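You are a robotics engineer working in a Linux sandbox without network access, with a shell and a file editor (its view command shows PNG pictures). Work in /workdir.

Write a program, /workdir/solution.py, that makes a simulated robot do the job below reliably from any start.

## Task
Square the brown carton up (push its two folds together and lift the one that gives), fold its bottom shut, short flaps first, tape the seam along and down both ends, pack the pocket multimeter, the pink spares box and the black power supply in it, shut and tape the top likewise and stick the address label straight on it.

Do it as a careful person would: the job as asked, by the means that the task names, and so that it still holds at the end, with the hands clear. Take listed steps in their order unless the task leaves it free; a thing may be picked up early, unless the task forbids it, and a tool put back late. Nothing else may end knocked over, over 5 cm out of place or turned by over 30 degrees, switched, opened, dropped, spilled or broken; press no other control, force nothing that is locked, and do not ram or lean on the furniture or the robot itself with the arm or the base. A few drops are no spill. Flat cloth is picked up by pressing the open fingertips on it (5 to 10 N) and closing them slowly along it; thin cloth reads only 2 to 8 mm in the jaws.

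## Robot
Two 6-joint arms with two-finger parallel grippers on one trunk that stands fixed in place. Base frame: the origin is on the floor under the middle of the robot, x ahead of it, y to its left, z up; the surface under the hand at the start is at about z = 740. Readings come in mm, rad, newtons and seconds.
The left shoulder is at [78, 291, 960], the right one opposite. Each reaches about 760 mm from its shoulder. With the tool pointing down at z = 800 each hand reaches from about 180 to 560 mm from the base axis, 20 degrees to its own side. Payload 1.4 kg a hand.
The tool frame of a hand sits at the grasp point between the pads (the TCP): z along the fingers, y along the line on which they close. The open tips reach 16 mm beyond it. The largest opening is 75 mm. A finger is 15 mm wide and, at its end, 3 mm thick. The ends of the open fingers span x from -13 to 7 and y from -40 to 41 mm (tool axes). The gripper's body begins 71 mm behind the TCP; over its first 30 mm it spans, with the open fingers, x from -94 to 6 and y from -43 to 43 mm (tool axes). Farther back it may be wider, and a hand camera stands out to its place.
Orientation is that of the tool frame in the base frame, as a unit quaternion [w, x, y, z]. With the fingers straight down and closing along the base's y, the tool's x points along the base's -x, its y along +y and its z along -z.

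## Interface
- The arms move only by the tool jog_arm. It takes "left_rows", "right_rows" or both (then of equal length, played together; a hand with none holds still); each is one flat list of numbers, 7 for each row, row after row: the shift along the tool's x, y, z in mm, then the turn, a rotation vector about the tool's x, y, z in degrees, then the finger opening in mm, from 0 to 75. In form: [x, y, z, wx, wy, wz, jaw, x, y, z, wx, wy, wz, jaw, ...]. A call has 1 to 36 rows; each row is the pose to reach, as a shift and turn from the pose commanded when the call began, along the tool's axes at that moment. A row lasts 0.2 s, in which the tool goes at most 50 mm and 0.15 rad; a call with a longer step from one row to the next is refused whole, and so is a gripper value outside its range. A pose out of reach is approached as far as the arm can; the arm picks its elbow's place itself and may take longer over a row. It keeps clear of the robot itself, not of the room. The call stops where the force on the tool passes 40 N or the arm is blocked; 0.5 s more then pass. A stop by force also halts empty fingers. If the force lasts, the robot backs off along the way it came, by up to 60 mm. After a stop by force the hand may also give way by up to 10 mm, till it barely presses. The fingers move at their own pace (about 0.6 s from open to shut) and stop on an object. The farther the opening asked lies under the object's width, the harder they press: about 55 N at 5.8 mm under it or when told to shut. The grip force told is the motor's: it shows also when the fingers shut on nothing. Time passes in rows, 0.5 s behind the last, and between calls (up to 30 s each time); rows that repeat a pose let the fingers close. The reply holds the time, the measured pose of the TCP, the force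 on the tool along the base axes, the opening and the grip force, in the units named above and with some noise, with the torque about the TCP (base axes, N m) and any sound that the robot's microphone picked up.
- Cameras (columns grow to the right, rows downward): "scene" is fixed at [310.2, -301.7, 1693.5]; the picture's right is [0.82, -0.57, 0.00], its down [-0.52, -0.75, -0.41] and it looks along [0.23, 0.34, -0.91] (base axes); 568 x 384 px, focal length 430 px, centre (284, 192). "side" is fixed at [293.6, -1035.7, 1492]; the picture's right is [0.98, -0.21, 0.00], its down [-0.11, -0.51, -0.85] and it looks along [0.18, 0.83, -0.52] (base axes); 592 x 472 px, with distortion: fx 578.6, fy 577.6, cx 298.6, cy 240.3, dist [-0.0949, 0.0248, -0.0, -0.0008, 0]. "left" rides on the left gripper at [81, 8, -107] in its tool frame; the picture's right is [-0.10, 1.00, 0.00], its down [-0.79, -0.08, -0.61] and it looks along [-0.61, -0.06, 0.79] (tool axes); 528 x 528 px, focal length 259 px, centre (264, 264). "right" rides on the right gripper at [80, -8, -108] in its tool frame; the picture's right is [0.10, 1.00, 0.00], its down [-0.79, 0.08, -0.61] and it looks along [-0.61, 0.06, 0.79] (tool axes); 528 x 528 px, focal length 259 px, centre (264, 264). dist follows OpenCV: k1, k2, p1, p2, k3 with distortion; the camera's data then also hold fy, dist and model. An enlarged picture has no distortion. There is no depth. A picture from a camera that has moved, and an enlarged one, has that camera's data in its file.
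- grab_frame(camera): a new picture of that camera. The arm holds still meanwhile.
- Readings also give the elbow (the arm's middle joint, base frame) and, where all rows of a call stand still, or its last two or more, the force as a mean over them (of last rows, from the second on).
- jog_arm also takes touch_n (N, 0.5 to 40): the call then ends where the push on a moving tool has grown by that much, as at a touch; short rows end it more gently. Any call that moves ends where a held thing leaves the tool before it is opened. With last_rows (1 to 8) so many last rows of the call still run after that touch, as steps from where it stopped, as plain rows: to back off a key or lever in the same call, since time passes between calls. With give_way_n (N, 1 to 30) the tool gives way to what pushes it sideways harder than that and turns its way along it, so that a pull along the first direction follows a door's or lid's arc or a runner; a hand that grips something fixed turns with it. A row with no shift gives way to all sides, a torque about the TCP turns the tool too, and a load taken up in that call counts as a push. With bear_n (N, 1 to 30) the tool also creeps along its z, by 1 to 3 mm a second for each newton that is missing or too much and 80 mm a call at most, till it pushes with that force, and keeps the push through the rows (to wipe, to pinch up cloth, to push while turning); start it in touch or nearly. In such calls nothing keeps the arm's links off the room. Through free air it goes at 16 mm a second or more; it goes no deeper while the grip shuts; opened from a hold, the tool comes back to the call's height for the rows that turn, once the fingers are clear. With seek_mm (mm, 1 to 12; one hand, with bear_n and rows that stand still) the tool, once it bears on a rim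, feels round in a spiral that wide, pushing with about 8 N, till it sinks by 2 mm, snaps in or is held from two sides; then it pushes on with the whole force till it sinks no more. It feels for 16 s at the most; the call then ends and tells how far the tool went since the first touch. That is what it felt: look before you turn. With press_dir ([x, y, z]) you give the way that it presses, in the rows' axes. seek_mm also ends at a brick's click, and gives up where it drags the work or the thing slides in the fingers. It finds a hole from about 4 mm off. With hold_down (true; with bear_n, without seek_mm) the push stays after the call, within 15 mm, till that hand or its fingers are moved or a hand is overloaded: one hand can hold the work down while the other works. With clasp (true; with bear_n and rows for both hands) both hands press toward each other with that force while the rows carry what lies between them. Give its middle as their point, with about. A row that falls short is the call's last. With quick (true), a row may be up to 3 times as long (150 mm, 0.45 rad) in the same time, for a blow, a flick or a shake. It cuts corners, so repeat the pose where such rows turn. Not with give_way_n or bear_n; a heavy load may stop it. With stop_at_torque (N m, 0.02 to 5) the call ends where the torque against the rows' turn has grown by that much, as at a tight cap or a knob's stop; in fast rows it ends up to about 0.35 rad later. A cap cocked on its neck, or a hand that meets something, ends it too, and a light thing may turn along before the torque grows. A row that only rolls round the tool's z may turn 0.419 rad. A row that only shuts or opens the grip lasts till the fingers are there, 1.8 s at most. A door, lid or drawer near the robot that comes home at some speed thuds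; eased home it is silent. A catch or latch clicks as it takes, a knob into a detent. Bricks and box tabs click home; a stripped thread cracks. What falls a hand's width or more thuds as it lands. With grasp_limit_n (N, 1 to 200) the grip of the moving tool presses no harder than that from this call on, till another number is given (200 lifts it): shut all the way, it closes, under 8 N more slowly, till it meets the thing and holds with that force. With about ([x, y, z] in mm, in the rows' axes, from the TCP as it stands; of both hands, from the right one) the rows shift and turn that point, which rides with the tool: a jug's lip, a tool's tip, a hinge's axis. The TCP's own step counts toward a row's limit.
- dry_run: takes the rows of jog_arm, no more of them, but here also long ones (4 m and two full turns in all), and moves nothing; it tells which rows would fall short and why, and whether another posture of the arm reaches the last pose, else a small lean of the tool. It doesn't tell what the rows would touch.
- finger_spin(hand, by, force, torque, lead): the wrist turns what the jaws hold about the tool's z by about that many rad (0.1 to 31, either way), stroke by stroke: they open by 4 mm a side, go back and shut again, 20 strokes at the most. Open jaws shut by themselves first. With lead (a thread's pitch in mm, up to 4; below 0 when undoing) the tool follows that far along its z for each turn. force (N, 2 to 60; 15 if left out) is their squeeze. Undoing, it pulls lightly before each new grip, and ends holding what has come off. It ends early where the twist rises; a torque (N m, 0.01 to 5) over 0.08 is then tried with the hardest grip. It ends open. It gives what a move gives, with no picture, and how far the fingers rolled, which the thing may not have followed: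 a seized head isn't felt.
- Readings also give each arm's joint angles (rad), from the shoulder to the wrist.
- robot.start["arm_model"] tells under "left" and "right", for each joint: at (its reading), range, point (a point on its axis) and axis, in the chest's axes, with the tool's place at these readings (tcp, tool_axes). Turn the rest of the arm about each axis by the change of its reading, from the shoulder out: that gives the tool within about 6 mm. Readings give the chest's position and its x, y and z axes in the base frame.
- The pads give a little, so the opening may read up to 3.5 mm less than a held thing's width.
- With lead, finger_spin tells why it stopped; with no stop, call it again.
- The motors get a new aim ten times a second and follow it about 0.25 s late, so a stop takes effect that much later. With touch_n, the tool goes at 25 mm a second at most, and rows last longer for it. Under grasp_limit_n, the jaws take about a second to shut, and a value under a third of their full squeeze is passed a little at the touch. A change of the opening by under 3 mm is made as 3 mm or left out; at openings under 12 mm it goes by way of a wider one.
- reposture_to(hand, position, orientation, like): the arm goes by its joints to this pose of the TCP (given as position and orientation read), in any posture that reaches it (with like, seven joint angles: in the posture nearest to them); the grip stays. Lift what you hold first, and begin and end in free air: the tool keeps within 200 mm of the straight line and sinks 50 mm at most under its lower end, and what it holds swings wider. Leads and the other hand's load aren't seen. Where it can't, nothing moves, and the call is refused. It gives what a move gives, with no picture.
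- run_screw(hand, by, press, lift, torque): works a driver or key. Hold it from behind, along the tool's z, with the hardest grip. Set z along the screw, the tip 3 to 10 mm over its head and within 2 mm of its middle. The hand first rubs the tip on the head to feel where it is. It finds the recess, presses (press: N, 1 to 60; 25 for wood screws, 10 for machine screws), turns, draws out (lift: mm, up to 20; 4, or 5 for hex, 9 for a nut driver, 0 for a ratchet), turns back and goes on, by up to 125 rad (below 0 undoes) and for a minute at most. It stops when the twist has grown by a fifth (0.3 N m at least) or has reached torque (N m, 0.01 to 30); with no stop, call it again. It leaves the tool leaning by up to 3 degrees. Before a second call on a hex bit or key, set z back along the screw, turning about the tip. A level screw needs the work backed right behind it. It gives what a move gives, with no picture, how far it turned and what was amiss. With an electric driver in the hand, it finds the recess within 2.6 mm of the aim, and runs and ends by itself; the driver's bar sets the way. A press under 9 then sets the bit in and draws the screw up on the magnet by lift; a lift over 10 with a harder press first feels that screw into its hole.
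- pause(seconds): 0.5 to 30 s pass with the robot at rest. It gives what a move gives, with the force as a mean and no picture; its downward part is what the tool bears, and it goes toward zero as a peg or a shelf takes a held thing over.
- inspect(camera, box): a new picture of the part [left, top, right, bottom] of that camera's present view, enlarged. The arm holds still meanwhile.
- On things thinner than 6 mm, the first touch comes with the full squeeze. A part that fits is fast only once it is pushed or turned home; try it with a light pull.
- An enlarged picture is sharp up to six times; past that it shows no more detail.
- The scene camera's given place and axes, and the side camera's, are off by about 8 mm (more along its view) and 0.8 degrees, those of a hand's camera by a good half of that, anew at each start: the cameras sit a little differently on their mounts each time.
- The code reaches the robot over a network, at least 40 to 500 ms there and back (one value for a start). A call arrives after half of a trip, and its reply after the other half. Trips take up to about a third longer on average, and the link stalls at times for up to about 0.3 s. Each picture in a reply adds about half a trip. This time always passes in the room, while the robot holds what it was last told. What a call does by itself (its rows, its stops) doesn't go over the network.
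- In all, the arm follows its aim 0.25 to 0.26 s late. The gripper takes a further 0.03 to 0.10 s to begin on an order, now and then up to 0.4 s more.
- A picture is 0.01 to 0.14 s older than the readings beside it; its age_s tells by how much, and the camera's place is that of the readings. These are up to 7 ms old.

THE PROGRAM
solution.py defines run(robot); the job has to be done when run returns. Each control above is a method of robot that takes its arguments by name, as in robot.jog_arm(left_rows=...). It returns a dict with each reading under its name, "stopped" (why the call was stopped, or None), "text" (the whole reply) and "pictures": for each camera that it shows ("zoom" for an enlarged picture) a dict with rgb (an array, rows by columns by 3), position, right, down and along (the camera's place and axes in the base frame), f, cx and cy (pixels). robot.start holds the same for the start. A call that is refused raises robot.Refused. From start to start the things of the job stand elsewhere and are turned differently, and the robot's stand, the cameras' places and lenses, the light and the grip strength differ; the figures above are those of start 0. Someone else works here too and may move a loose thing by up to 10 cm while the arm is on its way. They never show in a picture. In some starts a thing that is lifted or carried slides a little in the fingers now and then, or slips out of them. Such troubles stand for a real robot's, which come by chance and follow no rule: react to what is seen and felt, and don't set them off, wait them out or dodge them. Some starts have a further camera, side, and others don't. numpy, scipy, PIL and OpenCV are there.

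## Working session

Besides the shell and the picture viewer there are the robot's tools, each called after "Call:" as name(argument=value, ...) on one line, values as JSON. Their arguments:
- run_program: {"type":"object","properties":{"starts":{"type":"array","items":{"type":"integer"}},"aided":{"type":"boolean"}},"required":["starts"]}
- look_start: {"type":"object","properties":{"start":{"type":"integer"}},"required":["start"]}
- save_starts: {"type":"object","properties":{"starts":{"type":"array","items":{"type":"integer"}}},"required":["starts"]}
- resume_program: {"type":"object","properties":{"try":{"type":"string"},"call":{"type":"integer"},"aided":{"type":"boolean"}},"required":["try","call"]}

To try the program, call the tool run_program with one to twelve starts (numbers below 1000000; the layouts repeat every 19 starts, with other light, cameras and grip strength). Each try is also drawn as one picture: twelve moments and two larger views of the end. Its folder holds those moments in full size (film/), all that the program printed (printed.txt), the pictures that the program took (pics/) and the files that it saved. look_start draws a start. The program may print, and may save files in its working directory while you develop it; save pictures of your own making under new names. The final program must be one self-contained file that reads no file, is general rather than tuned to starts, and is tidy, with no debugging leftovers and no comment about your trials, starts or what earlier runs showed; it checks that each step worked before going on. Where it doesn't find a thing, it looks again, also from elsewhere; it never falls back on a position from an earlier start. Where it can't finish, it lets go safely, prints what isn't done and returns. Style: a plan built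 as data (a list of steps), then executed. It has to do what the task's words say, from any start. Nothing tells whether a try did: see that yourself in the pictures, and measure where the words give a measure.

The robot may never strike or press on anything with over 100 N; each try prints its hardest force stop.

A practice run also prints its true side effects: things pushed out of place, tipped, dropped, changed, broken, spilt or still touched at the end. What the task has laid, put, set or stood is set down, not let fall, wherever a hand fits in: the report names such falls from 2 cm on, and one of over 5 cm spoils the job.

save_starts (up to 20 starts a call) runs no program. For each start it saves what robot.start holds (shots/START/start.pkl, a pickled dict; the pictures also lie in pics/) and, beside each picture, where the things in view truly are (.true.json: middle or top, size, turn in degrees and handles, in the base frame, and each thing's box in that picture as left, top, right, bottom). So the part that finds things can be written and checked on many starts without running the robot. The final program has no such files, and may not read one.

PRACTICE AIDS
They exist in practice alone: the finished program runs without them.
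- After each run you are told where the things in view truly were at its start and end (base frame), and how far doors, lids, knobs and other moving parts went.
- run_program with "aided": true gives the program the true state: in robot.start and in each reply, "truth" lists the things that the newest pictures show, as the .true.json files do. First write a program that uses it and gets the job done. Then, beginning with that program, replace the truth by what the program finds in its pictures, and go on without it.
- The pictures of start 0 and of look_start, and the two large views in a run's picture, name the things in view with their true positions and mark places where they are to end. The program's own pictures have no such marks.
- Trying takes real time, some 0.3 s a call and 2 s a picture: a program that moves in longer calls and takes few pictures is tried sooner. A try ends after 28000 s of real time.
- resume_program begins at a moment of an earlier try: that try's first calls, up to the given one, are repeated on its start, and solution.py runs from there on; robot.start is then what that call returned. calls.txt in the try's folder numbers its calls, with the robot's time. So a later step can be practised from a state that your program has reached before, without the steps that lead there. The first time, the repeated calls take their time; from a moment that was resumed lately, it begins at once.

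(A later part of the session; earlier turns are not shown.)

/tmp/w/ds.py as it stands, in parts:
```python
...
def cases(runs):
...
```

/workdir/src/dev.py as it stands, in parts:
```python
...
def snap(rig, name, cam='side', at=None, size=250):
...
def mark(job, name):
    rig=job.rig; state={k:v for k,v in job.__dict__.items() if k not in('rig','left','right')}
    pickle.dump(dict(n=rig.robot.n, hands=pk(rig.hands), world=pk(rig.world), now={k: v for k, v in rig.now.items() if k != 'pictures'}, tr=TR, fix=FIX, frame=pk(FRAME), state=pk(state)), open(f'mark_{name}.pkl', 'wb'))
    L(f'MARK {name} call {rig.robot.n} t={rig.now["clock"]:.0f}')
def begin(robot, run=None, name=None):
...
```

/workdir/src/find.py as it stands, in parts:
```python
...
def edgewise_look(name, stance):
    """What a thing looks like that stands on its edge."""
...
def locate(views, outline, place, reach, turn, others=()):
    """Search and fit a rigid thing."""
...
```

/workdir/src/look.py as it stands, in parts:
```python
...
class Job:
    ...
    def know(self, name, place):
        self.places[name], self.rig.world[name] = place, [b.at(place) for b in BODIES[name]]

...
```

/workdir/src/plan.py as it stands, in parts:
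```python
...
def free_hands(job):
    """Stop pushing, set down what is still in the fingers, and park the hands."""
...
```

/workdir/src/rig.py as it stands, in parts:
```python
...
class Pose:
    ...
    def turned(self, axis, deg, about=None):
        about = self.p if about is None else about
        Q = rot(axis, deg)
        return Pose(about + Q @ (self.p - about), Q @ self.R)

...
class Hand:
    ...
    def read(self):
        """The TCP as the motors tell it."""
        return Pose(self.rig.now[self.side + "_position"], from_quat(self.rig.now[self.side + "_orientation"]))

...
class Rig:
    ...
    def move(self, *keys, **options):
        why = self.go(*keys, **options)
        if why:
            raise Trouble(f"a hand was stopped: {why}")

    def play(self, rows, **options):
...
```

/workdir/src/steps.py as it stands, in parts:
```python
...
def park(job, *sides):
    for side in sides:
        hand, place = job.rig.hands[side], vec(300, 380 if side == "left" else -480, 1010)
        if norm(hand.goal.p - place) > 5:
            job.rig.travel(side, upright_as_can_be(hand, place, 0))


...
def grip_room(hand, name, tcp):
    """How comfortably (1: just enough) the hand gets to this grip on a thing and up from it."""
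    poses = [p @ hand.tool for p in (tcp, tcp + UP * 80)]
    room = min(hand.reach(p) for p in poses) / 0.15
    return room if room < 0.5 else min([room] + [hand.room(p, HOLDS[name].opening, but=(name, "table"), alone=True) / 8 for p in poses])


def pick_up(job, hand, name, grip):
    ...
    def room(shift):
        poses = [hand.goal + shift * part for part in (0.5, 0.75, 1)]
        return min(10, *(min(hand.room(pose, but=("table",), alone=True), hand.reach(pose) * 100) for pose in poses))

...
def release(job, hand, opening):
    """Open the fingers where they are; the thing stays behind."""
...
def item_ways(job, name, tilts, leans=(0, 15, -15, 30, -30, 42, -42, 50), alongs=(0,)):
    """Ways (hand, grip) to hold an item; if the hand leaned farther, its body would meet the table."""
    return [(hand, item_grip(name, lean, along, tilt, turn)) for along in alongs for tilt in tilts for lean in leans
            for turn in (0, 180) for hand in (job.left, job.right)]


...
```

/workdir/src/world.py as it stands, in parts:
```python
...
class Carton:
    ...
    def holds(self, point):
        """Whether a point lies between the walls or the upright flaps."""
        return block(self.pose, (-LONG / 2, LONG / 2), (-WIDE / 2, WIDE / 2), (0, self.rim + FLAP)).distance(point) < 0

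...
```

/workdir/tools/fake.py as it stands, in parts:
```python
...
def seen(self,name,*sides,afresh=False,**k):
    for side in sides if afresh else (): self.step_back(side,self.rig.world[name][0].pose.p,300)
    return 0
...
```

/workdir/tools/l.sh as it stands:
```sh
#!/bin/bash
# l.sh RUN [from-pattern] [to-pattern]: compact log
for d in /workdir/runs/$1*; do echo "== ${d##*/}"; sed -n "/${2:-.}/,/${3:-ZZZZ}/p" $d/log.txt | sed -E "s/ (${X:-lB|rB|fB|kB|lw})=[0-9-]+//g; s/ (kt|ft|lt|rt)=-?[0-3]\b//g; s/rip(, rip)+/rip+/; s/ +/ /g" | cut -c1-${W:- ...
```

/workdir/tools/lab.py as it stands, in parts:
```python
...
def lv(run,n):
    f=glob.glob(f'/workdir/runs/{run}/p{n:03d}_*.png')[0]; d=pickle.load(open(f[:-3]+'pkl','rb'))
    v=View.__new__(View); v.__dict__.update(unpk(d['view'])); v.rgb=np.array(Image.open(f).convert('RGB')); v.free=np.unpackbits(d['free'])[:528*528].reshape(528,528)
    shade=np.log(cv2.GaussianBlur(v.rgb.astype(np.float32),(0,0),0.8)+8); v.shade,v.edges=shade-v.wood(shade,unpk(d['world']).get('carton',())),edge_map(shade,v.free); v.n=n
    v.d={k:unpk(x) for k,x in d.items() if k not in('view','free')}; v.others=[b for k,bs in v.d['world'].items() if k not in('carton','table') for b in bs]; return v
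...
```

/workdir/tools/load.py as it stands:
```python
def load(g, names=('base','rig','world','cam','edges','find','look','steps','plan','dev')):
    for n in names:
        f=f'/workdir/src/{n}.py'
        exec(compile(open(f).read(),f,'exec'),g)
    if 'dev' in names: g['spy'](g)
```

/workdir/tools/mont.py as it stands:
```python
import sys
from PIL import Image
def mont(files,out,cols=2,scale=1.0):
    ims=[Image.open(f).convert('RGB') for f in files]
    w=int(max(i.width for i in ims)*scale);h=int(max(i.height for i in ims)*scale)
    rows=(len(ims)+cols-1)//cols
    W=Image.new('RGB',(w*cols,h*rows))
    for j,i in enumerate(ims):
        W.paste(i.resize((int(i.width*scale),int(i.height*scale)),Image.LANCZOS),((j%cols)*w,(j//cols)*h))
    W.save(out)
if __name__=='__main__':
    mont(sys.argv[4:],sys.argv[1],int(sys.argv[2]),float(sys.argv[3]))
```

```bash
cd /workdir; tools/l.sh 082 | cut -c1-130 | grep -v "EDGEWISE.*UNSURE" | head -40; cat src/find.py
```

```text
== 082_start136
 see gun p1 e0.71 c0.72 d0.3 moved [2.6 0.1] err [ 2.4 -0.9] 0.7
took tape gun 22.1 lm1,1,1 F0,0,0 rm-1,0,5 F-1,0,5 kt=90 ft=90 lt=90 rt=90 C 485 -124 790 -60 90
held 69.6 [-3.1 3.2 -0.6] 0.0 lm1,1,1 F0,0,0 rm1,-2,-1 F4,-3,-5 kt=90 ft=90 lt=90 rt=90 C 485 -124 790 -60 90
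held 90.5 [-2. -0.2 -0.4] 0.6 lm1,1,1 F0,0,0 rm1,0,2 F2,-1,-4 kt=90 ft=90 lt=90 rt=90 C 485 -124 790 -60 90
 see gun p4 e0.67 c0.69 d0.3 moved [12.6 1.8] err [ 3.3 -3.4] -0.6
MARK back call 573 t=1648
LEFT []
LOOKS = {
    FLAT: Outline(flat_carton(ORIGIN), wood=np.add(border(330, 210, 10), (75, 0, 0))),
    METER: Outline([brick(100, 51, 24)], loop(rectangle(92, 45, 27)), step=7, yellow=border(99, 50, 24), black=border(50, 30, 27)),
    SPARES: Outline([brick(90, 50, 28)], step=7, pink=border(84, 45, 28)),
    SUPPLY: Outline([brick(78, 43, 28.5)], step=7, black=border(68, 34, 28.5), wood=border(100, 66, 28.5)),
    LABEL: Outline(lines=loop(rectangle(77, 116, LABEL_HEIGHT)), step=7, white=border(68, 106, LABEL_HEIGHT),
                   black=[(x, y, LABEL_HEIGHT) for x in (-50, 50) for y in range(-20, 80, 15)]),
    GUN: Outline([block(ORIGIN, (-186, -62), (-36, -15), (17, 43))], step=9,
                 lines=loop(circle(UP * 55, 37, 24)) + loop(circle(UP * 55, 53.7, 32)) + loop(circle(vec(103, -61, 57), 12, 10)),
                 orange=circle(UP * 55, 45, 10), blue=circle(UP * 55, 26, 6) + [(x, -25, 45) for x in range(-175, -70, 15)]),
    LEAFLET: Outline(lines=loop([SHEET @ (x, 0, z) for x, z in ((-210, 0), (210, 0), (210, 300), (-210, 300))]),
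                     white=[(x, 8, 10) for x in range(-200, 201, 25)],
                     wood=[(x, -14, 0) for x in range(-200, 201, 50)] + [(x, 8, 10) for x in (-230, -220, 220, 230)] * 2)}
INSIDE_LOOKS = {name: LOOKS[name].at(Pose(UP * 2 * CARD)) for name in ITEMS}
del INSIDE_LOOKS[SUPPLY].colours["wood"]
PLATE = [(-75, -44, 1), (-75, 4, 1), (42, 4, 1), (112, -55, 1), (100, -68, 1)]


def edgewise_look(name, stance):
    """What a thing looks like that stands on its edge."""
    if name in ITEMS:
        return INSIDE_LOOKS[name].at(stance @ Pose(-UP * 2 * CARD))
    rims = [line for z in (7, 55) for radius in (37, 53.7) for line in loop(circle(UP * z, radius, 24))]
    look = Outline(LOOKS[GUN].boxes, rims + loop(PLATE), step=9, blue=[(x, -25, 30) for x in range(-175, -80, 15)],
                   orange=[p for p in circle(UP * 31, 50, 18) if (stance @ p)[2] > 85])
    look.boxes += [block(level((0, 0, 0), yaw), (-48, 48), (-20, 20), (8, 54)) for yaw in range(0, 180, 45)]
    look.boxes += [block(ORIGIN, (-73, 60), (-46, 2), (1.5, 3))]
    return look.at(stance)


CLOSE_LOOKS = {**{name: Outline(LOOKS[name].boxes, loop(rectangle(92, 45, 27)) * (name == METER), step=3) for name in ITEMS},
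               GUN: Outline(LOOKS[GUN].boxes, loop(circle(UP * 55, 37, 120)) + loop(circle(UP * 55, 53.7, 160)), step=2)}
ZONES = {**dict.fromkeys([*ITEMS, LABEL], (470, 80, 300, 300)),
         FLAT: (420, -150, 240, 280), GUN: (480, -480, 260, 280), LEAFLET: (700, -200, 220, 320)}


class Sighting:
    """Where a thing seems to be, how clear its edges and its colours are there, and how loosely the edges fix it."""

    def __init__(self, found, edges, colours, doubt):
        self.found, self.edges, self.colours, self.doubt = found, edges, colours, max(doubt[:3])
        self.merit = edges + colours - self.doubt / 5
        self.sure = edges > 0.27 and colours > np.interp(edges, (0.55, 0.75), (0.3, 0.1)) and self.doubt < 1.2


def best_views(views, outline, count=8):
    middle = outline.points.mean(0)
    return sorted(views, key=lambda v: -v.shows(outline.points, ()).mean() / norm(v.pose.p - middle))[:count]


def locate(views, outline, place, reach, turn, others=()):
    """Search and fit a rigid thing."""
    sightings = []
    for spot in [place] + search(views, outline, place, reach, turn):
        near, put = best_views(views, outline.at(spot)), lambda x: spot @ level((x[0], x[1], 0), x[2])
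        x, doubt = refine(near, lambda x: outline.at(put(x)), (0, 0, 0), (6, 6, 4), others)
        found = outline.at(put(x))
        taken = any(box.distance(found.points.mean(0) - UP * 2) < 0 for box in others)
        sightings.append(Sighting(put(x), *np.multiply(clearness(near, found, others), not taken), doubt))
    return max(sightings, key=lambda s: s.merit)


def locate_held(view, outline, tcp, grip, spread):
    """How a thing lies in the fingers, as the TCP in its axes: it can have slid along the pads and turned between them."""
    held, sightings = lambda x: Pose((x[0], x[3], x[1]), rot((0, 1, 0), x[2])) @ grip.inv(), []
    shape = lambda x: outline.at(tcp @ held(x))
    for seed in itertools.product((0, -3, 3), repeat=3):
        x, doubt = refine([view], shape, vec(*seed, 0) * spread, spread, (), (12, 8, 5, 3, 2) if any(seed) else (5, 3, 2))
        likely = 0.18 * (not any(seed)) - norm(x / spread) / 50
        sightings.append(Sighting(held(x).inv(), clearness([view], shape(x))[0] + likely, 1.0, doubt / 5))
    return max(sightings, key=lambda s: s.edges)


def locate_label(views, pinch, droop):
    """Fit the label as a strip that bends along its length: the pose of its pinched end, and its bends."""
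    end = lambda x: pinch @ level(x[:3], x[3])

    def shape(x):
        spine = [end(x).turned(-end(x).R[:, 0], x[4]) @ Pose((0, -57 - PINCH.p[1], 0))]
        for bend in (*x[5:], 0):
            spine.append(spine[-1] @ Pose((0, 38, 0), rot((-1, 0, 0), bend)))
        rim = [p @ vec(38, 0, 0) for p in spine] + [p @ vec(-38, 0, 0) for p in spine[::-1]]
        return Outline(lines=loop(rim), step=5, white=[p @ vec(side, y, 0) for p in spine[:-1] for side in (-34, 34) for y in (10, 28)])

    fits = []
    for across, along, yaw in itertools.product((0, -10, 10), (0, -8, 8), (0, -12, 12)):
        x = (across, along, 0, yaw, 0, droop, droop / 4)
        for widths in ((9, 6, 4), (4, 3), (2, 1.5)):
            x, doubt = refine(views, shape, x, (5, 5, 1, 4, 2, 6, 5), (), widths)
        fits.append((Sighting(end(x), *clearness(views, shape(x)), doubt / 3), x[4:]))
        if fits[-1][0].edges > 0.78:
            break
    return max(fits, key=lambda fit: fit[0].edges)


def carton_look(box, taped):
    return Outline(box.boxes(), [(box.at(-107, y, CARD), box.at(107, y, CARD)) for y in (-24, 24) if taped], step=10)


def locate_carton(views, box, reach, turn, others=(), trust=1.0):
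    """Search and fit the opened carton, with its skew and the angles of its upper flaps; trust is how sure those are."""
    stance, sightings = box.place.inv() @ box.pose, []
    spread = [6, 6, 3, 3] + [6 if name in box.loose() else 0.01 if box.flat else 2 for name in box.folded]
    for spot in [box.place] + search(views, carton_look(box.moved(stance), box.flat), box.place, reach, turn, 2):
        def put(x):
            place = spot @ level((x[0], x[1], 0), x[2])
            return Carton(place if box.stands else lying(place, box.rim, x[3]).pose, box.rim, x[3], **dict(zip(box.folded, x[4:])))

        shape = lambda x: carton_look(put(x), box.flat)
        x, _ = refine(views, shape, [0, 0, 0, box.skew, *box.folded.values()], spread, others, (7, 5, 4, 3))
        found = put(x).bent(**box.folded)
        for name in box.loose() if trust == 1 or box.folded["near"] > 36 else ("far", "near", *SIDES):
            if name not in SIDES or found.folded["far"] < 15:
                found = found.bent(**{name: flap_angle(views, found, name, others, trust)})
        x, doubt = refine(views, shape, [*x[:4], *found.folded.values()], spread, others, (2.5, 2, 1.5, 1.2))
        sightings.append(Sighting(put(x), *clearness(views, shape(x), others), doubt))
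    return max(sightings, key=lambda s: s.merit - box.place.gap(s.found.place)[0] / 2000)


def flap_angle(views, box, name, others, trust):
    """The angle at which the edges of a flap show best, its free edge above all; in doubt, the one that is expected."""
    others = [*others, *(b for b in box.boxes() if np.any(b.pose.p != box.leaf(name).pose.p))]

    def merit(angle):
        leaf = box.leaf(name, angle)
        end = Outline(lines=[leaf.pose @ (leaf.half * [(-1, y, 1), (1, y, 1)]) for y in (-1, 1)], step=8)
        shown = (clearness(views, end, [leaf, *others])[0] + clearness(views, Outline([leaf], step=8), others)[0]) / 1.5
        return shown - trust * np.clip(abs(angle - box.folded[name]) - 5, 0, 25) / 100

    return max(np.arange(0.0, 110.0 if name in SIDES else 71.0, 2.5), key=merit)


TAPE_HUE = 0.08


def tape_shows(view, box, points, outward):
    """How much more orange these points of the seam are than the card beside them; nan where the view does not tell."""
    across = points + np.multiply.outer((-8, 8, -46, 46), box.t)[:, None]
    hue = view.sample(view.project(across), view.shade) @ (2, -1, -1)
    seen = np.all([view.shows(row, box.boxes()) for row in across], axis=0) & (unit(view.pose.p - points.mean(0)) @ outward > 0.25)
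    return np.where(seen, hue[:2].min(0) - hue[2:].min(0), np.nan)


def table_edges(views):
    """How far ahead the table begins, and how far to the left it ends."""
    def wooden(low, size, share, axis):
        return np.quantile(plan(views, low, size, TABLE, ["wood"])["wood"][..., 0], share, axis=axis) > 0.4

    near = 130 + PIXEL * np.argmax(np.cumsum(0.5 - np.append(False, wooden(vec(130, -400), (200, 300), 0.5, 0))))
    return near, 150 + PIXEL * np.argmax(np.cumsum(wooden(vec(near + 20, 150), (190, 150), 0.75, 1) - 0.5))
```

```bash
cd /workdir; cp -r src old/src_082; cat tools/lab.py; ls runs/077_start130 | wc -l; df -h /workdir | tail -1; du -sh runs; grep -hE "see (multimeter|pink|supply|gun)" runs/07[57]*/log.txt | awk '{e=substr($4,2)+0; k=$2; n[k]++; if(e<0.55) m[k]++; if ($0~/UNSURE/) u[k]++} END{for(k in n) print k,n[k],m[k],u[k]}'
```

```text
# offline helpers: exec(open('/workdir/tools/lab.py').read())
import sys,glob; sys.path.insert(0,'/workdir/tools')
from load import load; import os; os.makedirs('/tmp/w',exist_ok=True); os.chdir('/tmp/w'); load(globals())
ALL=pickle.load(open('/workdir/tools/layouts.pkl','rb'))
EDGES=[300,154,310,180,150,194,150,300,290,150,230,156,335,320,296,345,220,290,196]
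class R0:
    Refused=ZeroDivisionError
    start=pickle.load(open('/workdir/shots/0/start.pkl','rb'))
def newjob(n=None):
    job=Job(Rig(R0)); JOB[0]=job
    if n is not None:
        for k,p in unpk(ALL[n]).items(): job.know(FLAT if k=='carton' else k,p)
        job.edge=EDGES[n]; job.gun_home=job.places[GUN]
    return job
def lv(run,n):
    f=glob.glob(f'/workdir/runs/{run}/p{n:03d}_*.png')[0]; d=pickle.load(open(f[:-3]+'pkl','rb'))
    v=View.__new__(View); v.__dict__.update(unpk(d['view'])); v.rgb=np.array(Image.open(f).convert('RGB')); v.free=np.unpackbits(d['free'])[:528*528].reshape(528,528)
    shade=np.log(cv2.GaussianBlur(v.rgb.astype(np.float32),(0,0),0.8)+8); v.shade,v.edges=shade-v.wood(shade,unpk(d['world']).get('carton',())),edge_map(shade,v.free); v.n=n
    v.d={k:unpk(x) for k,x in d.items() if k not in('view','free')}; v.others=[b for k,bs in v.d['world'].items() if k not in('carton','table') for b in bs]; return v
def draw(v,*outlines,crop=None,k=1,others=()):
    im=cv2.resize(v.rgb,None,fx=k,fy=k,interpolation=cv2.INTER_CUBIC)
    for o,c in zip(outlines,[(255,0,0),(0,255,0),(0,200,255)]):
        for u in v.project(o.points[v.shows(o.points,[*o.boxes,*others])]): cv2.circle(im,tuple(int(x) for x in (u+.5)*k),1,c,-1)
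    if crop is not None:
        c=np.clip(v.project(crop[0]),crop[1],528-crop[1]).astype(int)*k; r=crop[1]*k; im=im[c[1]-r:c[1]+r,c[0]-r:c[0]+r]
    return im
def tile(ims,cols=4,out='/workdir/v/a.png'):
    h,w=max(i.shape[0] for i in ims),max(i.shape[1] for i in ims); W=np.zeros((h*((len(ims)+cols-1)//cols),w*cols,3),np.uint8)
    for j,i in enumerate(ims): W[j//cols*h:j//cols*h+i.shape[0],j%cols*w:j%cols*w+i.shape[1]]=i
    Image.fromarray(W).save(out)
def held_view(run,n):
    v=lv(run,n); h=v.d['hands'][v.side]
    class RG: now=v.d['now']
    h.rig=RG; return v,h
def atmark(run,name):
    job=begin(R0,run,name); return job
def topview(job,extra=(),k=0.9):
    im=np.full((int(620*k),int(1150*k),3),255,np.uint8); P=lambda p:(int((480-p[1])*k),int((760-p[0])*k))
    for b in (job.kept_free if job.kept_free is not None else ()): cv2.circle(im,P(b),int(b[3]*k),(235,235,200),-1)
    for name,bs in job.rig.world.items():
        for b in bs if name!='table' else ():
            c=np.array([P(b.pose@(b.half*s)) for s in itertools.product((-1,1),repeat=3)],np.int32); cv2.polylines(im,[cv2.convexHull(c)],True,{METER:(200,160,0),SPARES:(255,0,160),SUPPLY:(0,0,0)}.get(name,(90,90,255)),1+(name in ITEMS))
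    cv2.line(im,P((job.edge,480)),P((job.edge,-670)),(0,160,0)); cv2.line(im,P((140,job.brink)),P((760,job.brink)),(0,160,0))
    for p in extra: cv2.circle(im,P(p),2,(255,0,0),-1)
    return im
363
/dev/vda        252G  8.7G   73G  11% /
7.1G	runs
supply 111 5 3
multimeter 166 131 13
gun 242 57 56
pink 159 29 11
```

```bash
cd /workdir; cat > /tmp/w/fp.py <<'E'
exec(open('/workdir/tools/lab.py').read())
import re
N={'multimeter':METER,'pink':SPARES,'supply':SUPPLY,'gun':GUN}
part=int(sys.argv[1]); cases=[]
for f in sorted(glob.glob('/workdir/runs/07[57]*/log.txt')):
    run=f.split('/')[-2]; seen=set()
    if '136' in run: continue
    for l in open(f):
        m=re.match(r'\s+see (multimeter|pink|supply|gun) p(\d+) e([-\d.]+)',l)
        if m and (float(m[3])<0.45 or 'UNSURE' in l) and m[2] not in seen: seen.add(m[2]); cases.append((run,N[m[1]],int(m[2])))
print(len(cases))
for run,name,n in cases[part::2]:
    try: v=lv(run,n)
    except Exception as e: print('x',run,n); continue
    old=v.d['places'][name]; box=v.d['box']
    if box and box.rim==ON_BOTTOM and box.holds(old.p+UP*20): continue
    others=[b for k,bs in v.d['world'].items() if k not in(name,'table') for b in bs]
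    ly=locate([v],LOOKS[name],old,150,90 if name in ITEMS else 180,others)
    ss=[locate([v],edgewise_look(name,s),old,150,180,others) for s in STANCES[name]]
    b=max(ss,key=lambda s:(s.sure,s.edges))
    print(run,n,name,f'lying {ly.edges:.2f} {ly.sure} edge {b.edges:.2f} {b.sure}', 'FALSE' if b.sure and ly.edges<0.55 and b.edges>max(ly.edges+0.08,0.35) else '',flush=True)
E
(timeout 560 python3 /tmp/w/fp.py 0 > /tmp/w/1.txt 2>&1 &); timeout 560 python3 /tmp/w/fp.py 1 > /tmp/w/2.txt 2>&1; sleep 5; cat /tmp/w/1.txt /tmp/w/2.txt | cut -c4-
```

```text
_start116 36 pocket multimeter lying 0.51 False edge 0.14 False 
_start116 104 pink spares box lying 0.64 True edge 0.20 False 
_start119 117 pink spares box lying 0.61 True edge 0.28 True 
_start124 86 pocket multimeter lying 0.46 False edge 0.21 False 
_start125 33 pocket multimeter lying 0.36 True edge 0.04 False 
_start125 112 pink spares box lying 0.54 True edge 0.31 False 
_start125 120 pink spares box lying 0.55 True edge 0.51 True 
_start125 136 pink spares box lying 0.56 True edge 0.57 True 
_start125 150 pink spares box lying 0.53 False edge 0.06 False 
_start127 82 pocket multimeter lying 0.42 True edge 0.48 False 
_start130 95 pocket multimeter lying 0.00 False edge 0.15 False 
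_start133 87 pocket multimeter lying 0.51 False edge 0.08 False 
_start134 116 black power supply lying 0.00 False edge 0.00 False 
_start135 33 pocket multimeter lying 0.43 True edge 0.06 False 
_start137 94 pocket multimeter lying 0.46 True edge -0.01 False 
_start137 110 pocket multimeter lying 0.24 False edge 0.30 False 

_start116 103 pink spares box lying 0.14 False edge 0.16 False 
_start119 116 pink spares box lying 0.07 False edge 0.08 False 
_start120 35 black power supply lying 0.73 True edge 0.45 True 
_start125 30 pocket multimeter lying 0.49 True edge 0.05 False 
_start125 36 pocket multimeter lying 0.37 True edge 0.22 False 
_start125 113 pink spares box lying 0.76 True edge 0.41 True 
_start125 128 pink spares box lying 0.54 True edge 0.56 True 
_start125 144 pink spares box lying 0.55 True edge 0.56 True 
_start126 97 pocket multimeter lying 0.48 False edge 0.30 False 
_start128 100 pocket multimeter lying 0.20 False edge 0.14 False 
_start130 96 pocket multimeter lying 0.50 True edge 0.20 False 
_start133 88 pocket multimeter lying 0.56 False edge 0.03 False 
_start134 117 black power supply lying 0.78 True edge 0.38 True 
_start135 84 pocket multimeter lying 0.48 True edge 0.18 False 
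_start137 102 pocket multimeter lying 0.44 True edge 0.16 False 
```

```bash
cd /workdir; W=150 tools/l.sh 075_start125 "MARK aside" "MARK pp" | head -50; python3 tools/mont.py v/a.png 3 0.9 runs/075_start125/p112*.png runs/075_start125/p120*.png runs/075_start125/p128*.png
```

```text
== 075_start125
MARK aside call 350 t=1034
 see pink p103 e0.63 c0.78 d0.3 moved [1.4 0.2] err [-0.1 0.3] -0.1
took pink spares box 48.8 lm0,-1,0 F0,0,0 rm0,1,0 F0,0,0 C 490 -133 790 -59 90
held 105.9 [ 0.5 -0.6 1.8] -1.2 lm1,-1,0 F0,0,-2 rm0,1,0 F0,0,0 C 490 -133 790 -59 90
held 95.7 [ 0.4 -0.6 1.8] -1.1 lm0,0,2 F0,2,0 rm0,0,0 F0,0,0 C 490 -133 790 -59 90
 see pink p106 e0.64 c0.62 d0.3 moved [0.4 0.5] err [ 0.7 -1.3] -0.3
 see pink p107 e0.56 c0.82 d0.4 moved [4.2 0.3] err [1.6 2.8] -0.0
took pink spares box 0.0 lm0,-2,1 F1,0,0 rm0,0,0 F0,0,0 C 490 -133 790 -59 90
TROUBLE pp the pink spares box is not in the fingers @pack:759>pick_up:105
 at lm0,-2,1 F1,0,0 rm0,0,0 F0,0,0 C 490 -133 790 -59 90
MARK trouble1 call 373 t=1099
 see box p109 e0.52 d0.1 moved [0.8 0.3] err [-0.4 0.5] -0.5 skew -3/3 [0 0 2 0] 3s
 see box p111 e0.38 d0.2 moved [0.9 0.1] err [0.4 0. ] -0.4 skew -2/3 [-1 1 1 -1] 1s
 see pink p112 e0.19 c0.00 d0.8 UNSURE moved [8.4 0.2] err [ 90.7 187.7] 20.4
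 see pink p113 e0.27 c0.27 d0.6 UNSURE moved [49.4 0.8] err [47.5 0.1] -0.8
 see pink p113 e0.71 c0.85 d0.2 moved [93.5 0.8] err [1. 0.7] -0.8
 see pink p115 e0.56 c0.86 d0.4 moved [2.8 0.9] err [2.8 2.8] 0.1
 !! call 398 stopped in row 6 (right hand): the force on the tool changed by as much as was asked; the commanded pose now lies on the row's line, as f
TROUBLE pp a hand was stopped: stopped in row 6 (right hand): the force on the tool changed by as much as was asked; the commanded pose now lies on th
 at lm1,-2,0 F-1,0,0 rm0,0,0 F0,-1,-1 C 490 -133 790 -59 90
MARK trouble2 call 399 t=1161
 see box p117 e0.49 d0.2 moved [1.1 0.4] err [-0.1 -0.9] -0.8 skew -3/3 [ 0 2 0 -1] 2s
 see box p119 e0.35 d0.2 moved [1.5 0.3] err [-0.7 0.4] -0.5 skew -2/3 [-1 1 1 -1] 1s
 see pink p120 e0.21 c0.00 d0.7 UNSURE moved [81.6 93.8] err [ 18.2 133. ] -65.7
 see pink p121 e0.67 c0.83 d0.2 moved [4. 0.1] err [ 0.4 -0.4] 0.2
 see pink p123 e0.56 c0.86 d0.4 moved [4.1 0. ] err [2.8 3. ] 0.2
 !! call 425 stopped in row 5 (right hand): the force on the tool changed by as much as was asked; the commanded pose now lies on the row's line, as f
TROUBLE pp a hand was stopped: stopped in row 5 (right hand): the force on the tool changed by as much as was asked; the commanded pose now lies on th
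 at lm2,-3,0 F0,1,-1 rm0,0,0 F0,-1,-2 C 490 -133 790 -59 90
MARK trouble3 call 426 t=1227
 see box p125 e0.56 d0.1 moved [1.1 0.4] err [-0.9 -0.7] -0.0 skew -2/3 [ 0 1 0 -1] 2s
 see box p127 e0.35 d0.2 moved [1.3 0.2] err [0.1 0.1] -0.2 skew -3/3 [-1 1 1 -2] 1s
 see pink p128 e0.19 c0.00 d0.7 UNSURE moved [81.3 93.6] err [ 19.3 133.2] -65.6
 see pink p129 e0.50 c0.53 d0.4 moved [3.6 2.7] err [ 1.9 -0.5] -2.5
 see pink p131 e0.60 c0.82 d0.5 moved [4. 2.4] err [2.4 3.5] -0.1
 !! call 452 stopped in row 10 (right hand): the force on the tool changed by as much as was asked; the commanded pose now lies on the row's line, as 
TROUBLE pp a hand was stopped: stopped in row 10 (right hand): the force on the tool changed by as much as was asked; the commanded pose now lies on t
 at lm1,-4,0 F1,1,1 rm0,0,0 F-4,-3,14 C 490 -133 790 -59 90
MARK trouble4 call 453 t=1291
 see box p133 e0.51 d0.1 moved [0.6 0.4] err [0. 0.7] -0.6 skew -3/3 [-1 1 0 0] 2s
 see box p135 e0.34 d0.2 moved [1. 0.2] err [0.8 0.1] -0.4 skew -2/3 [-1 1 0 -1] 1s
 see pink p136 e0.21 c0.00 d0.8 UNSURE moved [8. 0.4] err [ 90.7 187.7] 20.2
 see pink p137 e0.70 c0.49 d0.3 moved [3.7 1.2] err [ 1.5 -0.1] -1.3
 see pink p139 e0.55 c0.86 d0.5 moved [3.3 1.5] err [2.6 3. ] 0.1
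 !! call 479 stopped in row 6 (right hand): the force on the tool changed by as much as was asked; the commanded pose now lies on the row's line, as f
TROUBLE pp a hand was stopped: stopped in row 6 (right hand): the force on the tool changed by as much as was asked; the commanded pose now lies on th
 at lm1,-4,0 F1,2,1 rm0,0,0 F0,0,1 C 490 -133 790 -59 90
MARK trouble5 call 480 t=1357
 see box p141 e0.42 d0.2 moved [1.6 0.1] err [ 0. -1.3] -0.6 skew -3/3 [ 0 2 1 -2] 2s
```

View /workdir/v/a.png

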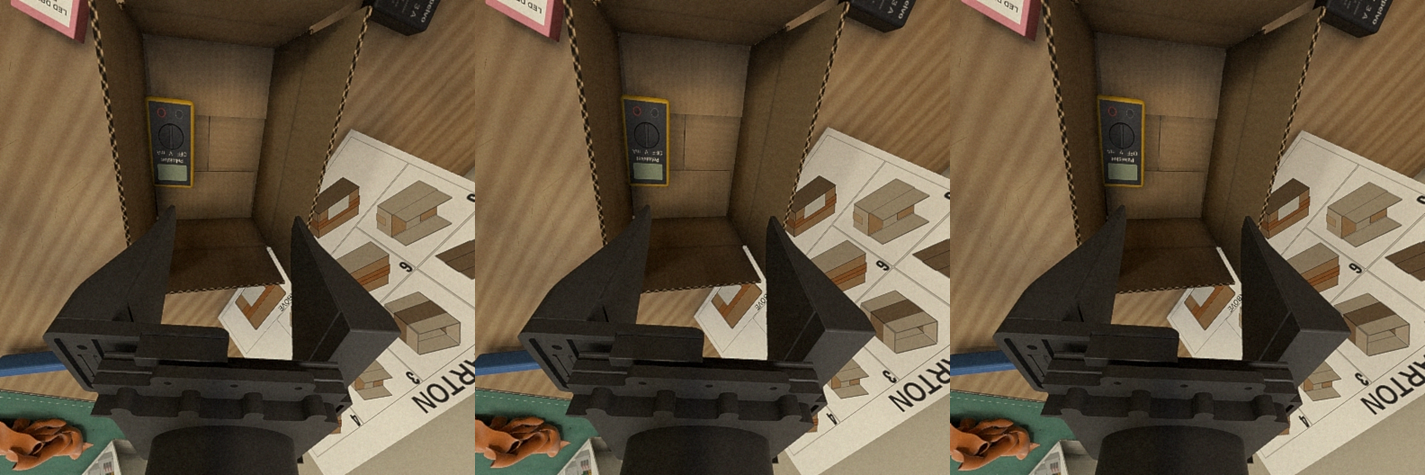

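```bash
cd /workdir; sed -n 1,249p src/steps.py
```

```text
def pointing(p, toward, lean):
    """Fingers that lean from straight down toward a level direction, with the camera behind them."""
    return Pose(p, frame(toward * sin(lean) - UP * cos(lean), x=-toward * cos(lean) - UP * sin(lean)))


def outward(side, p):
    return unit((p - shoulder(side)) * vec(1, 1, 0))


def upright_as_can_be(hand, p, rise=100):
    poses = [pointing(p, outward(hand.side, p), lean) for lean in range(0, 70, 5)]
    return next((g for g in poses if min(hand.reach(g), hand.reach(g + UP * rise)) > 0.35), poses[-1])


def slack(key):
    """The same key without any push."""
    return {k: v * 0 if k.endswith("_push") else v for k, v in key.items()}


def park(job, *sides):
    for side in sides:
        hand, place = job.rig.hands[side], vec(300, 380 if side == "left" else -480, 1010)
        if norm(hand.goal.p - place) > 5:
            job.rig.travel(side, upright_as_can_be(hand, place, 0))


def raised(key, height):
    return {side: key[side] + UP * height for side in SIDES if side in key}


def fence(x, y, z, radius):
    return np.vstack([string_of_balls(a, b, radius, 22) for a, b in loop(rectangle(x, y, z))])


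def fold_tips(place):
    """The closed fingertips of both hands, on the table beside the two folds of the flat carton."""
    return {"left": place @ Pose((-123, 0, 0), frame((sin(35), 0, -cos(35)), x=(0, -1, 0)) @ rot((0, 1, 0), -20)),
            "right": place @ Pose((274, -5, 0), frame((-sin(20), 0, -cos(20)), x=(0, -1, 0)) @ rot((0, 1, 0), -12))}


FLAT_RIM = fence(370, 248, 8, 2) + (75, 0, 0, 0)
FLAT_ROOM = np.vstack([FLAT_RIM] + [carried_along(tip @ TIP.inv(), hand_balls(side, 0)) for side, tip in fold_tips(ORIGIN).items()])
WORK_ROOM = np.vstack([fence(LONG, WIDE + 25, 20, 35), string_of_balls((-250, -10, 75), (220, -10, 75), 60)])


def flat_place(job, *but):
    """Where the flat carton is handy to both arms, with room for the hands at its folds and a free way there."""
    now, others = job.places[FLAT], job.rig.things(FLAT, "table", *but)
    spots = [level((x, y, TABLE), yaw) for x in range(int(max(375, job.edge + 75)), 500, 15)
             for y in range(-260, -60, 12) for yaw in range(-110, -60, 10)]

    def merit(spot):
        tips = fold_tips(spot)
        reach = min(job.left.reach(tips["left"] + spot.R @ vec(85, 0, 173)), *(job.right.reach(tips["right"] + UP * h) for h in (0, 90)))
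        handy = min(spot.p[0] - 370, 0) - abs(spot.p[0] - 400) / 12 - abs(spot.p[1] + 140) / 20 - abs(bearing(spot.R[:, 0]) + 85) / 6
        return min(clearance(carried_along(spot, FLAT_ROOM), others), 20) + 100 * min(reach, 0.3) + handy + 4 * (spot is now)

    at_first = min(clearance(carried_along(now, FLAT_RIM), others), 8)
    free = lambda spot: all(clearance(carried_along(now.toward(spot, k / 5), FLAT_RIM), others) > at_first - 6 for k in range(1, 5))
    return next(filter(free, sorted(spots + [now], key=merit, reverse=True)))


def work_room(job):
    return np.vstack([*(carried_along(place, WORK_ROOM) for place in job.work.values()),
                      carried_along(job.work[ON_FLAPS], fence(LONG, 2 * FLAP + HIGH, 20, 20))])


def share_out_table(job):
    """Choose where the carton is to be worked on, askew, so that both hands get at its ends, and what has to stay free for that.
    On its bottom it is lower, and has to be turned farther for the hand with the gun to keep clear of the robot's stand."""
    fixed = job.rig.things(*ITEMS, FLAT, GUN, "table")
    spots = [level((x, y, TABLE), -55) for x in range(int(max(405, job.edge + 110)), 520, 10) for y in range(-190, -100, 10)]
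    first = max(spots, key=lambda s: min(clearance(carried_along(s, WORK_ROOM), fixed), 10) - norm(s.p[:2] - (415, -165)) / 6)
    x = max(first.p[0], 425)
    job.work = {ON_FLAPS: first, ON_BOTTOM: level((x, first.p[1], TABLE), min(-55, (x - 465) / 4 - 50))}
    now, flat = job.places[FLAT], flat_place(job, *ITEMS)
    job.kept_free = np.vstack([work_room(job), carried_along(flat, FLAT_ROOM + (0, 0, 0, 15)), carried_along(now.toward(flat, 0.5), FLAT_RIM)])


def grip_room(hand, name, tcp):
    """How comfortably (1: just enough) the hand gets to this grip on a thing and up from it."""
    poses = [p @ hand.tool for p in (tcp, tcp + UP * 80)]
    room = min(hand.reach(p) for p in poses) / 0.15
    return room if room < 0.5 else min([room] + [hand.room(p, HOLDS[name].opening, but=(name, "table"), alone=True) / 8 for p in poses])


def pick_up(job, hand, name, grip):
    rig, side, hold = job.rig, hand.side, HOLDS[name]

    def keys():
        tcp = job.places[name] @ grip
        if grip_room(hand, name, tcp) < 0.5:
            raise Trouble(f"the {name} has been moved")
        return [{side: tcp + UP * h, side + "_jaw": hold.opening, "speed": v} for h, v in ((80, 100), (40, 100), (0, 25))]

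    park(job, hand.other.side)
    hand.use(ORIGIN)
    _, above, down = job.approach(keys, functools.partial(job.see, name))
    job.doubted.add(name)
    rig.move(above, rest=0)
    rig.move(down, touch_n=15)
    rig.grip(side, 0, grasp_limit_n=hold.force)
    note("took", name, hand.width)
    if abs(hand.width - hold.width) > 8:
        raise Trouble(f"the {name} is not in the fingers")
    job.hold(hand, name, grip)
    rig.move({side: lifted(hand)}, speed=90)
    job.see_held(hand)


def lifted(hand):
    """The hand's pose with its load lifted, and drawn aside as far as it takes to pass what overhangs it."""
    def room(shift):
        poses = [hand.goal + shift * part for part in (0.5, 0.75, 1)]
        return min(10, *(min(hand.room(pose, but=("table",), alone=True), hand.reach(pose) * 100) for pose in poses))

    return hand.goal + max([UP * 70] + [UP * 70 + heading(a) * r for r in (20, 45) for a in range(0, 360, 45)], key=room)


def release(job, hand, opening):
    """Open the fingers where they are; the thing stays behind."""
    place = hand.pose @ HOLDS[hand.held].point.inv()
    hand.held = hand.carried = None
    hand.use(ORIGIN)
    job.rig.go({hand.side: hand.goal}, {hand.side + "_jaw": opening, "rows": 4}, rest=0)
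    return place


def put_down(job, hand, place):
    rig, name = job.rig, hand.held
    rest = place @ HOLDS[name].point
    park(job, hand.other.side)
    rig.travel(hand.side, rest + UP * 70)
    job.see_held(hand)
    rig.move({hand.side: rest + UP * 50}, {hand.side: rest + UP * 15}, {hand.side: rest, "speed": 35}, speed=100)
    release(job, hand, HOLDS[name].opening)
    rig.move({hand.side: hand.goal + UP * 80}, speed=100)
    hand.use(TIP)
    job.know(name, place)
    job.see(name, hand.side)


def shift(job, name, ways, spots, *tests):
    """Move a thing to the first of some places that passes a test, the first test if can be, by a roomy way (hand, grip) to hold it.
    Tells whether there was such a place."""
    others, column = job.rig.things(name, "table"), np.vstack([HOLDS[name].balls + (0, 0, z, 0) for z in (0, 55)])
    spots = [(clearance(carried_along(s, column), others), s) for s in spots]
    spots = [s for room, s in sorted(spots, key=lambda spot: spot[0] < 45) if room > 20]
    ways = [(grip_room(hand, name, job.places[name] @ grip), hand, grip) for hand, grip in ways]
    for least, most in ((1.5, math.inf), (1.0, 1.5), (0.6, 1.0)):
        each = [[(hand, grip) for room, hand, grip in ways if least < room <= most and hand.side == side] for side in SIDES]
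        fair = [way for some in each for way in some[::1 + len(some) // 14]]
        for good, spot in itertools.product(tests, spots if fair else ()):
            if any(hand.reach(spot @ grip @ hand.tool) > 0.2 for hand, grip in fair) and good(spot):
                for hand, grip in fair:
                    if grip_room(hand, name, spot @ grip) > 1.3:
                        pick_up(job, hand, name, grip)
                        put_down(job, hand, spot)
                        return True
    return False


def spots_near(job, name, ys, yaws):
    """Places on the table, the nearest to where a thing is first."""
    now = job.places[name]
    spots = [level((x, y, TABLE), yaw) for x in range(int(job.edge) + 60, 660, 25) for y in range(*ys, 25) for yaw in yaws]
    return sorted(spots, key=lambda s: norm(s.p - now.p) + abs(wrap(bearing(s.R[:, 0]) - bearing(now.R[:, 0]))) / 2)


def aside(job, name, place):
    return clearance(job.kept_free, [b.at(place) for b in BODIES[name]])


def item_grip(name, lean, along=0, tilt=0, turn=0):
    """The TCP in an item's axes, with the fingertips just clear of the table."""
    height = 5 + 16 * cos(lean) + 8 * sin(abs(lean)) + (ITEMS[name][1] / 2 + 10) * sin(abs(tilt))
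    axes = rot((1, 0, 0), tilt) @ frame((sin(lean), 0, -cos(lean)), x=(-1, 0, 0))
    return level((0, 0, 0), turn) @ Pose((along, -16 * axes[1, 2], height), axes)


def item_ways(job, name, tilts, leans=(0, 15, -15, 30, -30, 42, -42, 50), alongs=(0,)):
    """Ways (hand, grip) to hold an item; if the hand leaned farther, its body would meet the table."""
    return [(hand, item_grip(name, lean, along, tilt, turn)) for along in alongs for tilt in tilts for lean in leans
            for turn in (0, 180) for hand in (job.left, job.right)]


def drag_keys(job, name, spots, ways, margins):
    """Keys by which closed fingertips on one of some spots of a thing draw it to where it can be gripped in one of some ways,
    with the first of some margins for the hand that can be kept; none if there is no such way."""
    now, others = job.places[name], job.rig.things(name, "table")
    room = lambda step: clearance(carried_along(now + step, HOLDS[name].balls), others)

    def margin(hand, pose):
        poses = (pose, pose + UP * 70)
        least = min(hand.reach(p) for p in poses) / 0.015
        return least if least < 0 else min(least, *(hand.room(p, 0, (name, "table"), True) for p in poses))

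    def gain(step):
        """How well the thing can be gripped after this step."""
        x, y, _ = now.p + step
        if x < job.edge + 55 or y > job.brink - 55 or min(room(step * k / 6) for k in range(1, 7)) < min(room(0) - 2, 8):
            return 0.0
        return min(max(grip_room(hand, name, (now + step) @ grip) for hand, grip in ways), 1.6)

    touches = []
    for spot, tilt, lean, roll, hand in itertools.product(spots, (0, 12, -12, 24, -24), range(0, 61, 15), (0, 45, -45, 90, -90), job.rig.hands.values()):
        out = outward(hand.side, now.p)
        pose = pointing(now @ spot, out, lean).turned(out, tilt) @ level((0, 0, 0), roll)
        touches.append((margin(hand, pose), hand, pose))
    gains, enough = [(gain(vec(x, y, 0)), vec(x, y, 0)) for x, y in itertools.product(range(-144, 145, 18), repeat=2)], gain(np.zeros(3)) + 0.2
    steps = [step for gained, step in sorted(gains, key=lambda g: norm(g[1]) - 300 * g[0]) if gained > max(enough, 0.9)][:30]
    for least in margins:
        roomy = [(hand, pose) for kept, hand, pose in touches if kept > least]
        for step, (hand, pose) in itertools.product(steps, roomy[::1 + len(roomy) // 40]):
            if margin(hand, pose + step) > least and margin(hand, pose + step / 2) > least:
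                return [{hand.side: p} for p in (pose + UP * 70, pose, pose + step)]
    return []


def drag(job, name, spots, ways):
    """Draw a thing out that is too hemmed in or too far off to be gripped; tells whether there was a way."""
    rig = job.rig
    if not drag_keys(job, name, spots, ways, (2,)):
        return False
    _, on, end = job.approach(lambda: drag_keys(job, name, spots, ways, (13, 9, 5, 2, -2)), functools.partial(job.see, name))
    (side, start), = on.items()
    hand = rig.hands[side]
    job.doubted.add(name)
    rig.move(raised(on, 15), {**raised(on, -6), "speed": 30}, speed=90)
    sunk = hand.pose.p[2] - start.p[2]
    rig.move({**raised(on, sunk), side + "_push": -UP * 2 * (1 + HOLDS[name].load[0])}, raised(end, sunk), speed=40)
    for _ in range(3):
        if norm(hand.miss[:2]) > 4:
            hand.trim(UP)
            rig.move({side: hand.goal}, speed=40)
    note("dragged", sunk)
    rig.let_go(side)
    rig.move({side: hand.goal + UP * 70}, speed=90)
    job.know(name, job.places[name] + (end[side].p - start.p))
    job.see(name, side, afresh=True)
    return True


def drag_item(job, name):
    length, width, height = ITEMS[name]
    spots = [vec(end * (length / 2 - 14), across * (width / 2 - 11), height - 2) for across in (0, 1, -1) for end in (1, -1)]
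    return drag(job, name, spots, item_ways(job, name, (0, 12, -12), (0, 15, -15, 30, -30), (0, 22, -22)))
```

```bash
cd /workdir; grep "MARK" runs/077_start130/log.txt | head -5; cat > solution.py <<'E'
import sys; sys.path.insert(0,'/workdir/tools')
from load import load; load(globals())
def run(robot):
    job=begin(robot,'077_start130','room'); rig=job.rig
    for name in ITEMS:
        l,w,h=ITEMS[name]; P=job.places[name]; opts=[]
        for hand,grip in item_ways(job,name,(12,-12),(0,15,-15,30,-30)):
            for s in (1,-1):
                tipped=P@Pose((0,0,30)).turned((1,0,0),s*62,vec(0,-s*w/2,30))
                hand.use(ORIGIN)
                opts.append((min(grip_room(hand,name,P@grip),grip_room(hand,name,tipped@grip),hand.room(tipped@grip,75,(name,),True)/8),hand,grip,tipped))
                hand.use(TIP)
        m,hand,grip,tipped=max(opts,key=lambda o:o[0]); L(name,m,hand.side)
        if m<0.5: continue
        try:
            pick_up(job,hand,name,grip)
            rig.move({hand.side:tipped+UP*30},{hand.side:tipped},speed=50)
            release(job,hand,75); rig.move({hand.side:hand.goal@Pose((0,0,-60))},speed=50); hand.use(TIP)
            job.know(name,P); park(job,hand.side)
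        except Trouble as e: L('x',e); free_hands(job)
        snap(rig,'edge','scene',P.p,120); L({k:TR[name].get(k) for k in('centre','yaw','tilt')})
    mark(job,'edged')
    play(job,'square',6,True)
E
```

```text
MARK survey call 61 t=144
MARK share call 61 t=144
MARK room call 105 t=263
MARK square call 141 t=355
MARK stood call 154 t=392
```

Call:
resume_program(try="077_start130", call=105, aided=true)

```text
start 130: the program ran to its end; ended at 460 s after 85 calls; force stops 0; side effects: none; picture: runs/083_start130/film.png
truly, at the start (base frame, mm): brown carton middle [372.0, -235.0, 742.0], turned -73.0 degrees; pocket multimeter middle [457.0, 198.0, 754.0], turned -113.0 degrees; brown carton inside top [332.0, -247.0, 818.0], turned -73.0 degrees; pink spares box middle [360.0, 77.0, 754.0], turned 102.0 degrees; black power supply middle [459.0, 17.0, 755.0], turned 12.0 degrees; address label middle [602.0, 72.0, 815.0], turned -71.0 degrees; brown carton left bottom flap middle [283.0, -226.0, 748.0], turned to 0.0 degrees (shut 90.0, open 0.0); brown carton left wall middle [362.0, -201.0, 748.0], turned to 2.0 degrees (shut 90.0, open 0.0); brown carton front bottom flap middle [290.0, -260.0, 742.0], turned to 0.0 degrees (shut 90.0, open 0.0); brown carton left top flap middle [441.0, -177.0, 748.0], turned to 0.0 degrees (shut 90.0, open 0.0); brown carton front top flap middle [455.0, -210.0, 742.0], turned to 0.0 degrees (shut 90.0, open 0.0); brown carton back bottom flap middle [334.0, -404.0, 751.0], turned to 0.0 degrees (shut 90.0, open 0.0); brown carton back wall middle [416.0, -378.0, 751.0], turned to 178.0 degrees (shut 90.0, open 0.0); label feeder middle [627.0, 81.0, 777.0], turned -71.0 degrees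; brown carton back top flap middle [499.0, -353.0, 751.0], turned to 0.0 degrees (shut 90.0, open 0.0); brown carton right bottom flap middle [348.0, -436.0, 744.0], turned to -0.0 degrees (shut 90.0, open 0.0)
truly, at the end (base frame, mm): brown carton middle [391.0, -152.0, 742.0], turned -89.0 degrees; pocket multimeter middle [376.0, 248.0, 754.0], turned -114.0 degrees; brown carton inside top [349.0, -153.0, 818.0], turned -89.0 degrees; pink spares box middle [580.0, 277.0, 754.0], turned 89.0 degrees; black power supply middle [308.0, 187.0, 755.0], turned 12.0 degrees; address label middle [602.0, 72.0, 815.0], turned -71.0 degrees; brown carton back wall middle [391.0, -146.0, 895.0], turned to 87.6 degrees (shut 90.0, open 0.0); brown carton back bottom flap middle [305.0, -147.0, 895.0], turned to 0.0 degrees (shut 90.0, open 0.0); brown carton left wall middle [389.0, -37.0, 819.0], turned to 92.4 degrees (shut 90.0, open 0.0); brown carton back top flap middle [477.0, -145.0, 895.0], turned to 0.0 degrees (shut 90.0, open 0.0); brown carton left bottom flap middle [307.0, -39.0, 819.0], turned to 0.0 degrees (shut 90.0, open 0.0); brown carton left top flap middle [472.0, -36.0, 819.0], turned to 0.0 degrees (shut 90.0, open 0.0); brown carton right bottom flap middle [310.0, -262.0, 819.0], turned to -0.0 degrees (shut 90.0, open 0.0); brown carton right wall middle [393.0, -261.0, 819.0], turned to 92.4 degrees (shut 90.0, open 0.0); brown carton right top flap middle [475.0, -260.0, 819.0], turned to -0.0 degrees (shut 90.0, open 0.0); brown carton front bottom flap middle [305.0, -154.0, 742.0], turned to 0.0 degrees (shut 90.0, open 0.0)
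truly, parts that move: brown carton left bottom flap turns from 90 (shut) to 0 (open) degrees: 0 at the start, 0 to 0 on the way, 0 at the end; brown carton left wall turns from 90 (shut) to 0 (open) degrees: 2 at the start, 2 to 135 on the way, 92.4 at the end; brown carton front bottom flap turns from 90 (shut) to 0 (open) degrees: 0 at the start, 0 to 0 on the way, 0 at the end; brown carton left top flap turns from 90 (shut) to 0 (open) degrees: 0 at the start, 0 to 0 on the way, 0 at the end; brown carton front top flap turns from 90 (shut) to 0 (open) degrees: 0 at the start, 0 to 0 on the way, 0 at the end; brown carton back bottom flap turns from 90 (shut) to 0 (open) degrees: 0 at the start, 0 to 0 on the way, 0 at the end; brown carton back wall turns from 90 (shut) to 0 (open) degrees: 178 at the start, 45 to 178 on the way, 87.6 at the end; brown carton back top flap turns from 90 (shut) to 0 (open) degrees: 0 at the start, 0 to 0 on the way, 0 at the end
```

```bash
cd /workdir; W=120 tools/l.sh 083 | grep -v "^held\|^took" | head -70
```

```text
== 083_start130
pocket multimeter 3.7082894432046913 left
 see multimeter p1 e0.50 c0.19 d0.2 UNSURE moved [1.2 0.1] err [-0.7 1.2] -0.5
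 see multimeter p1 e0.50 c0.19 d0.2 UNSURE moved [1.2 0.1] err [-0.7 1.2] -0.5
 see EDGEWISE p1 e0.00 c0.08 d0.4 UNSURE moved [1.7 3.3] 
 see multimeter p2 e0.55 c0.30 d0.4 moved [2.2 0.3] err [-0.6 2.2] -0.3
x the pocket multimeter is not in the fingers
{'centre': [376.0, 248.0, 754.0], 'yaw': -114.0, 'tilt': 0}
pink spares box 3.388745510284423 left
 see pink p4 e0.68 c0.80 d0.3 moved [1.7 0.1] err [-1.1 -1.1] -0.4
{'centre': [580.0, 277.0, 754.0], 'yaw': 89.0, 'tilt': 0}
black power supply 0.20660105319389377 left
MARK edged call 134 t=322
 see pink p7 e0.68 c0.93 d0.4 moved [14.5 0.8] err [-0.4 1. ] -0.1
 see multimeter p9 e0.11 c0.04 d0.6 UNSURE moved [43.4 7.9] err [51.1 -2.1] -7.2
 see multimeter p9 e0.37 c0.42 d0.2 moved [96.8 0.1] err [-2.3 2.1] 0.7
 see EDGEWISE p9 e0.15 c0.26 d0.4 UNSURE moved [ 93.7 180. ] 
 see multimeter p11 e0.17 c0.04 d0.9 UNSURE moved [42.6 6. ] err [52.4 -0.4] -5.2
 see multimeter p9 e0.47 c0.48 d0.2 moved [96.6 0.1] err [-2.1 2.4] 0.6
 see EDGEWISE p9 e0.23 c0.19 d0.2 UNSURE moved [97. 0.6] 
 see carton p13 e0.39 c0.90 d0.2 moved [0.5 0.1] err [0.4 0.5] 0.0
drag lm1,-1,0 F1,-4,4 rm0,3,0 F1,-2,3 C 392 -156 742 -89 0
 see carton p15 e0.33 c0.91 d0.2 moved [16.9 0.6] err [-0.4 1.8] -0.6
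 see carton p17 e0.37 c0.94 d0.3 moved [2.3 0.4] err [ 0.2 -0.4] -0.1
table 740.2 738.8 lm0,0,4 F-4,6,11 rm1,0,3 F-2,0,5 C 392 -156 742 -89 0
between 372.1 5.0 lm-1,0,0 F-1,5,3 rm-2,0,0 F-1,-6,1 C 391 -145 743 -89 0
open 11 lm1,0,0 F-4,13,1 rm1,0,-2 F1,-12,3 C 393 -144 742 -89 0
far lm3,7,-4 F0,11,1 rm-1,-2,-1 F0,-10,-1 C 395 -181 827 -91 52
 see box p19 e0.47 d0.1 moved [6.2 0.1] err [ 0.8 -1. ] -0.3 skew -3/-2 [0 0 2 0] 1s
MARK square call 190 t=459
```

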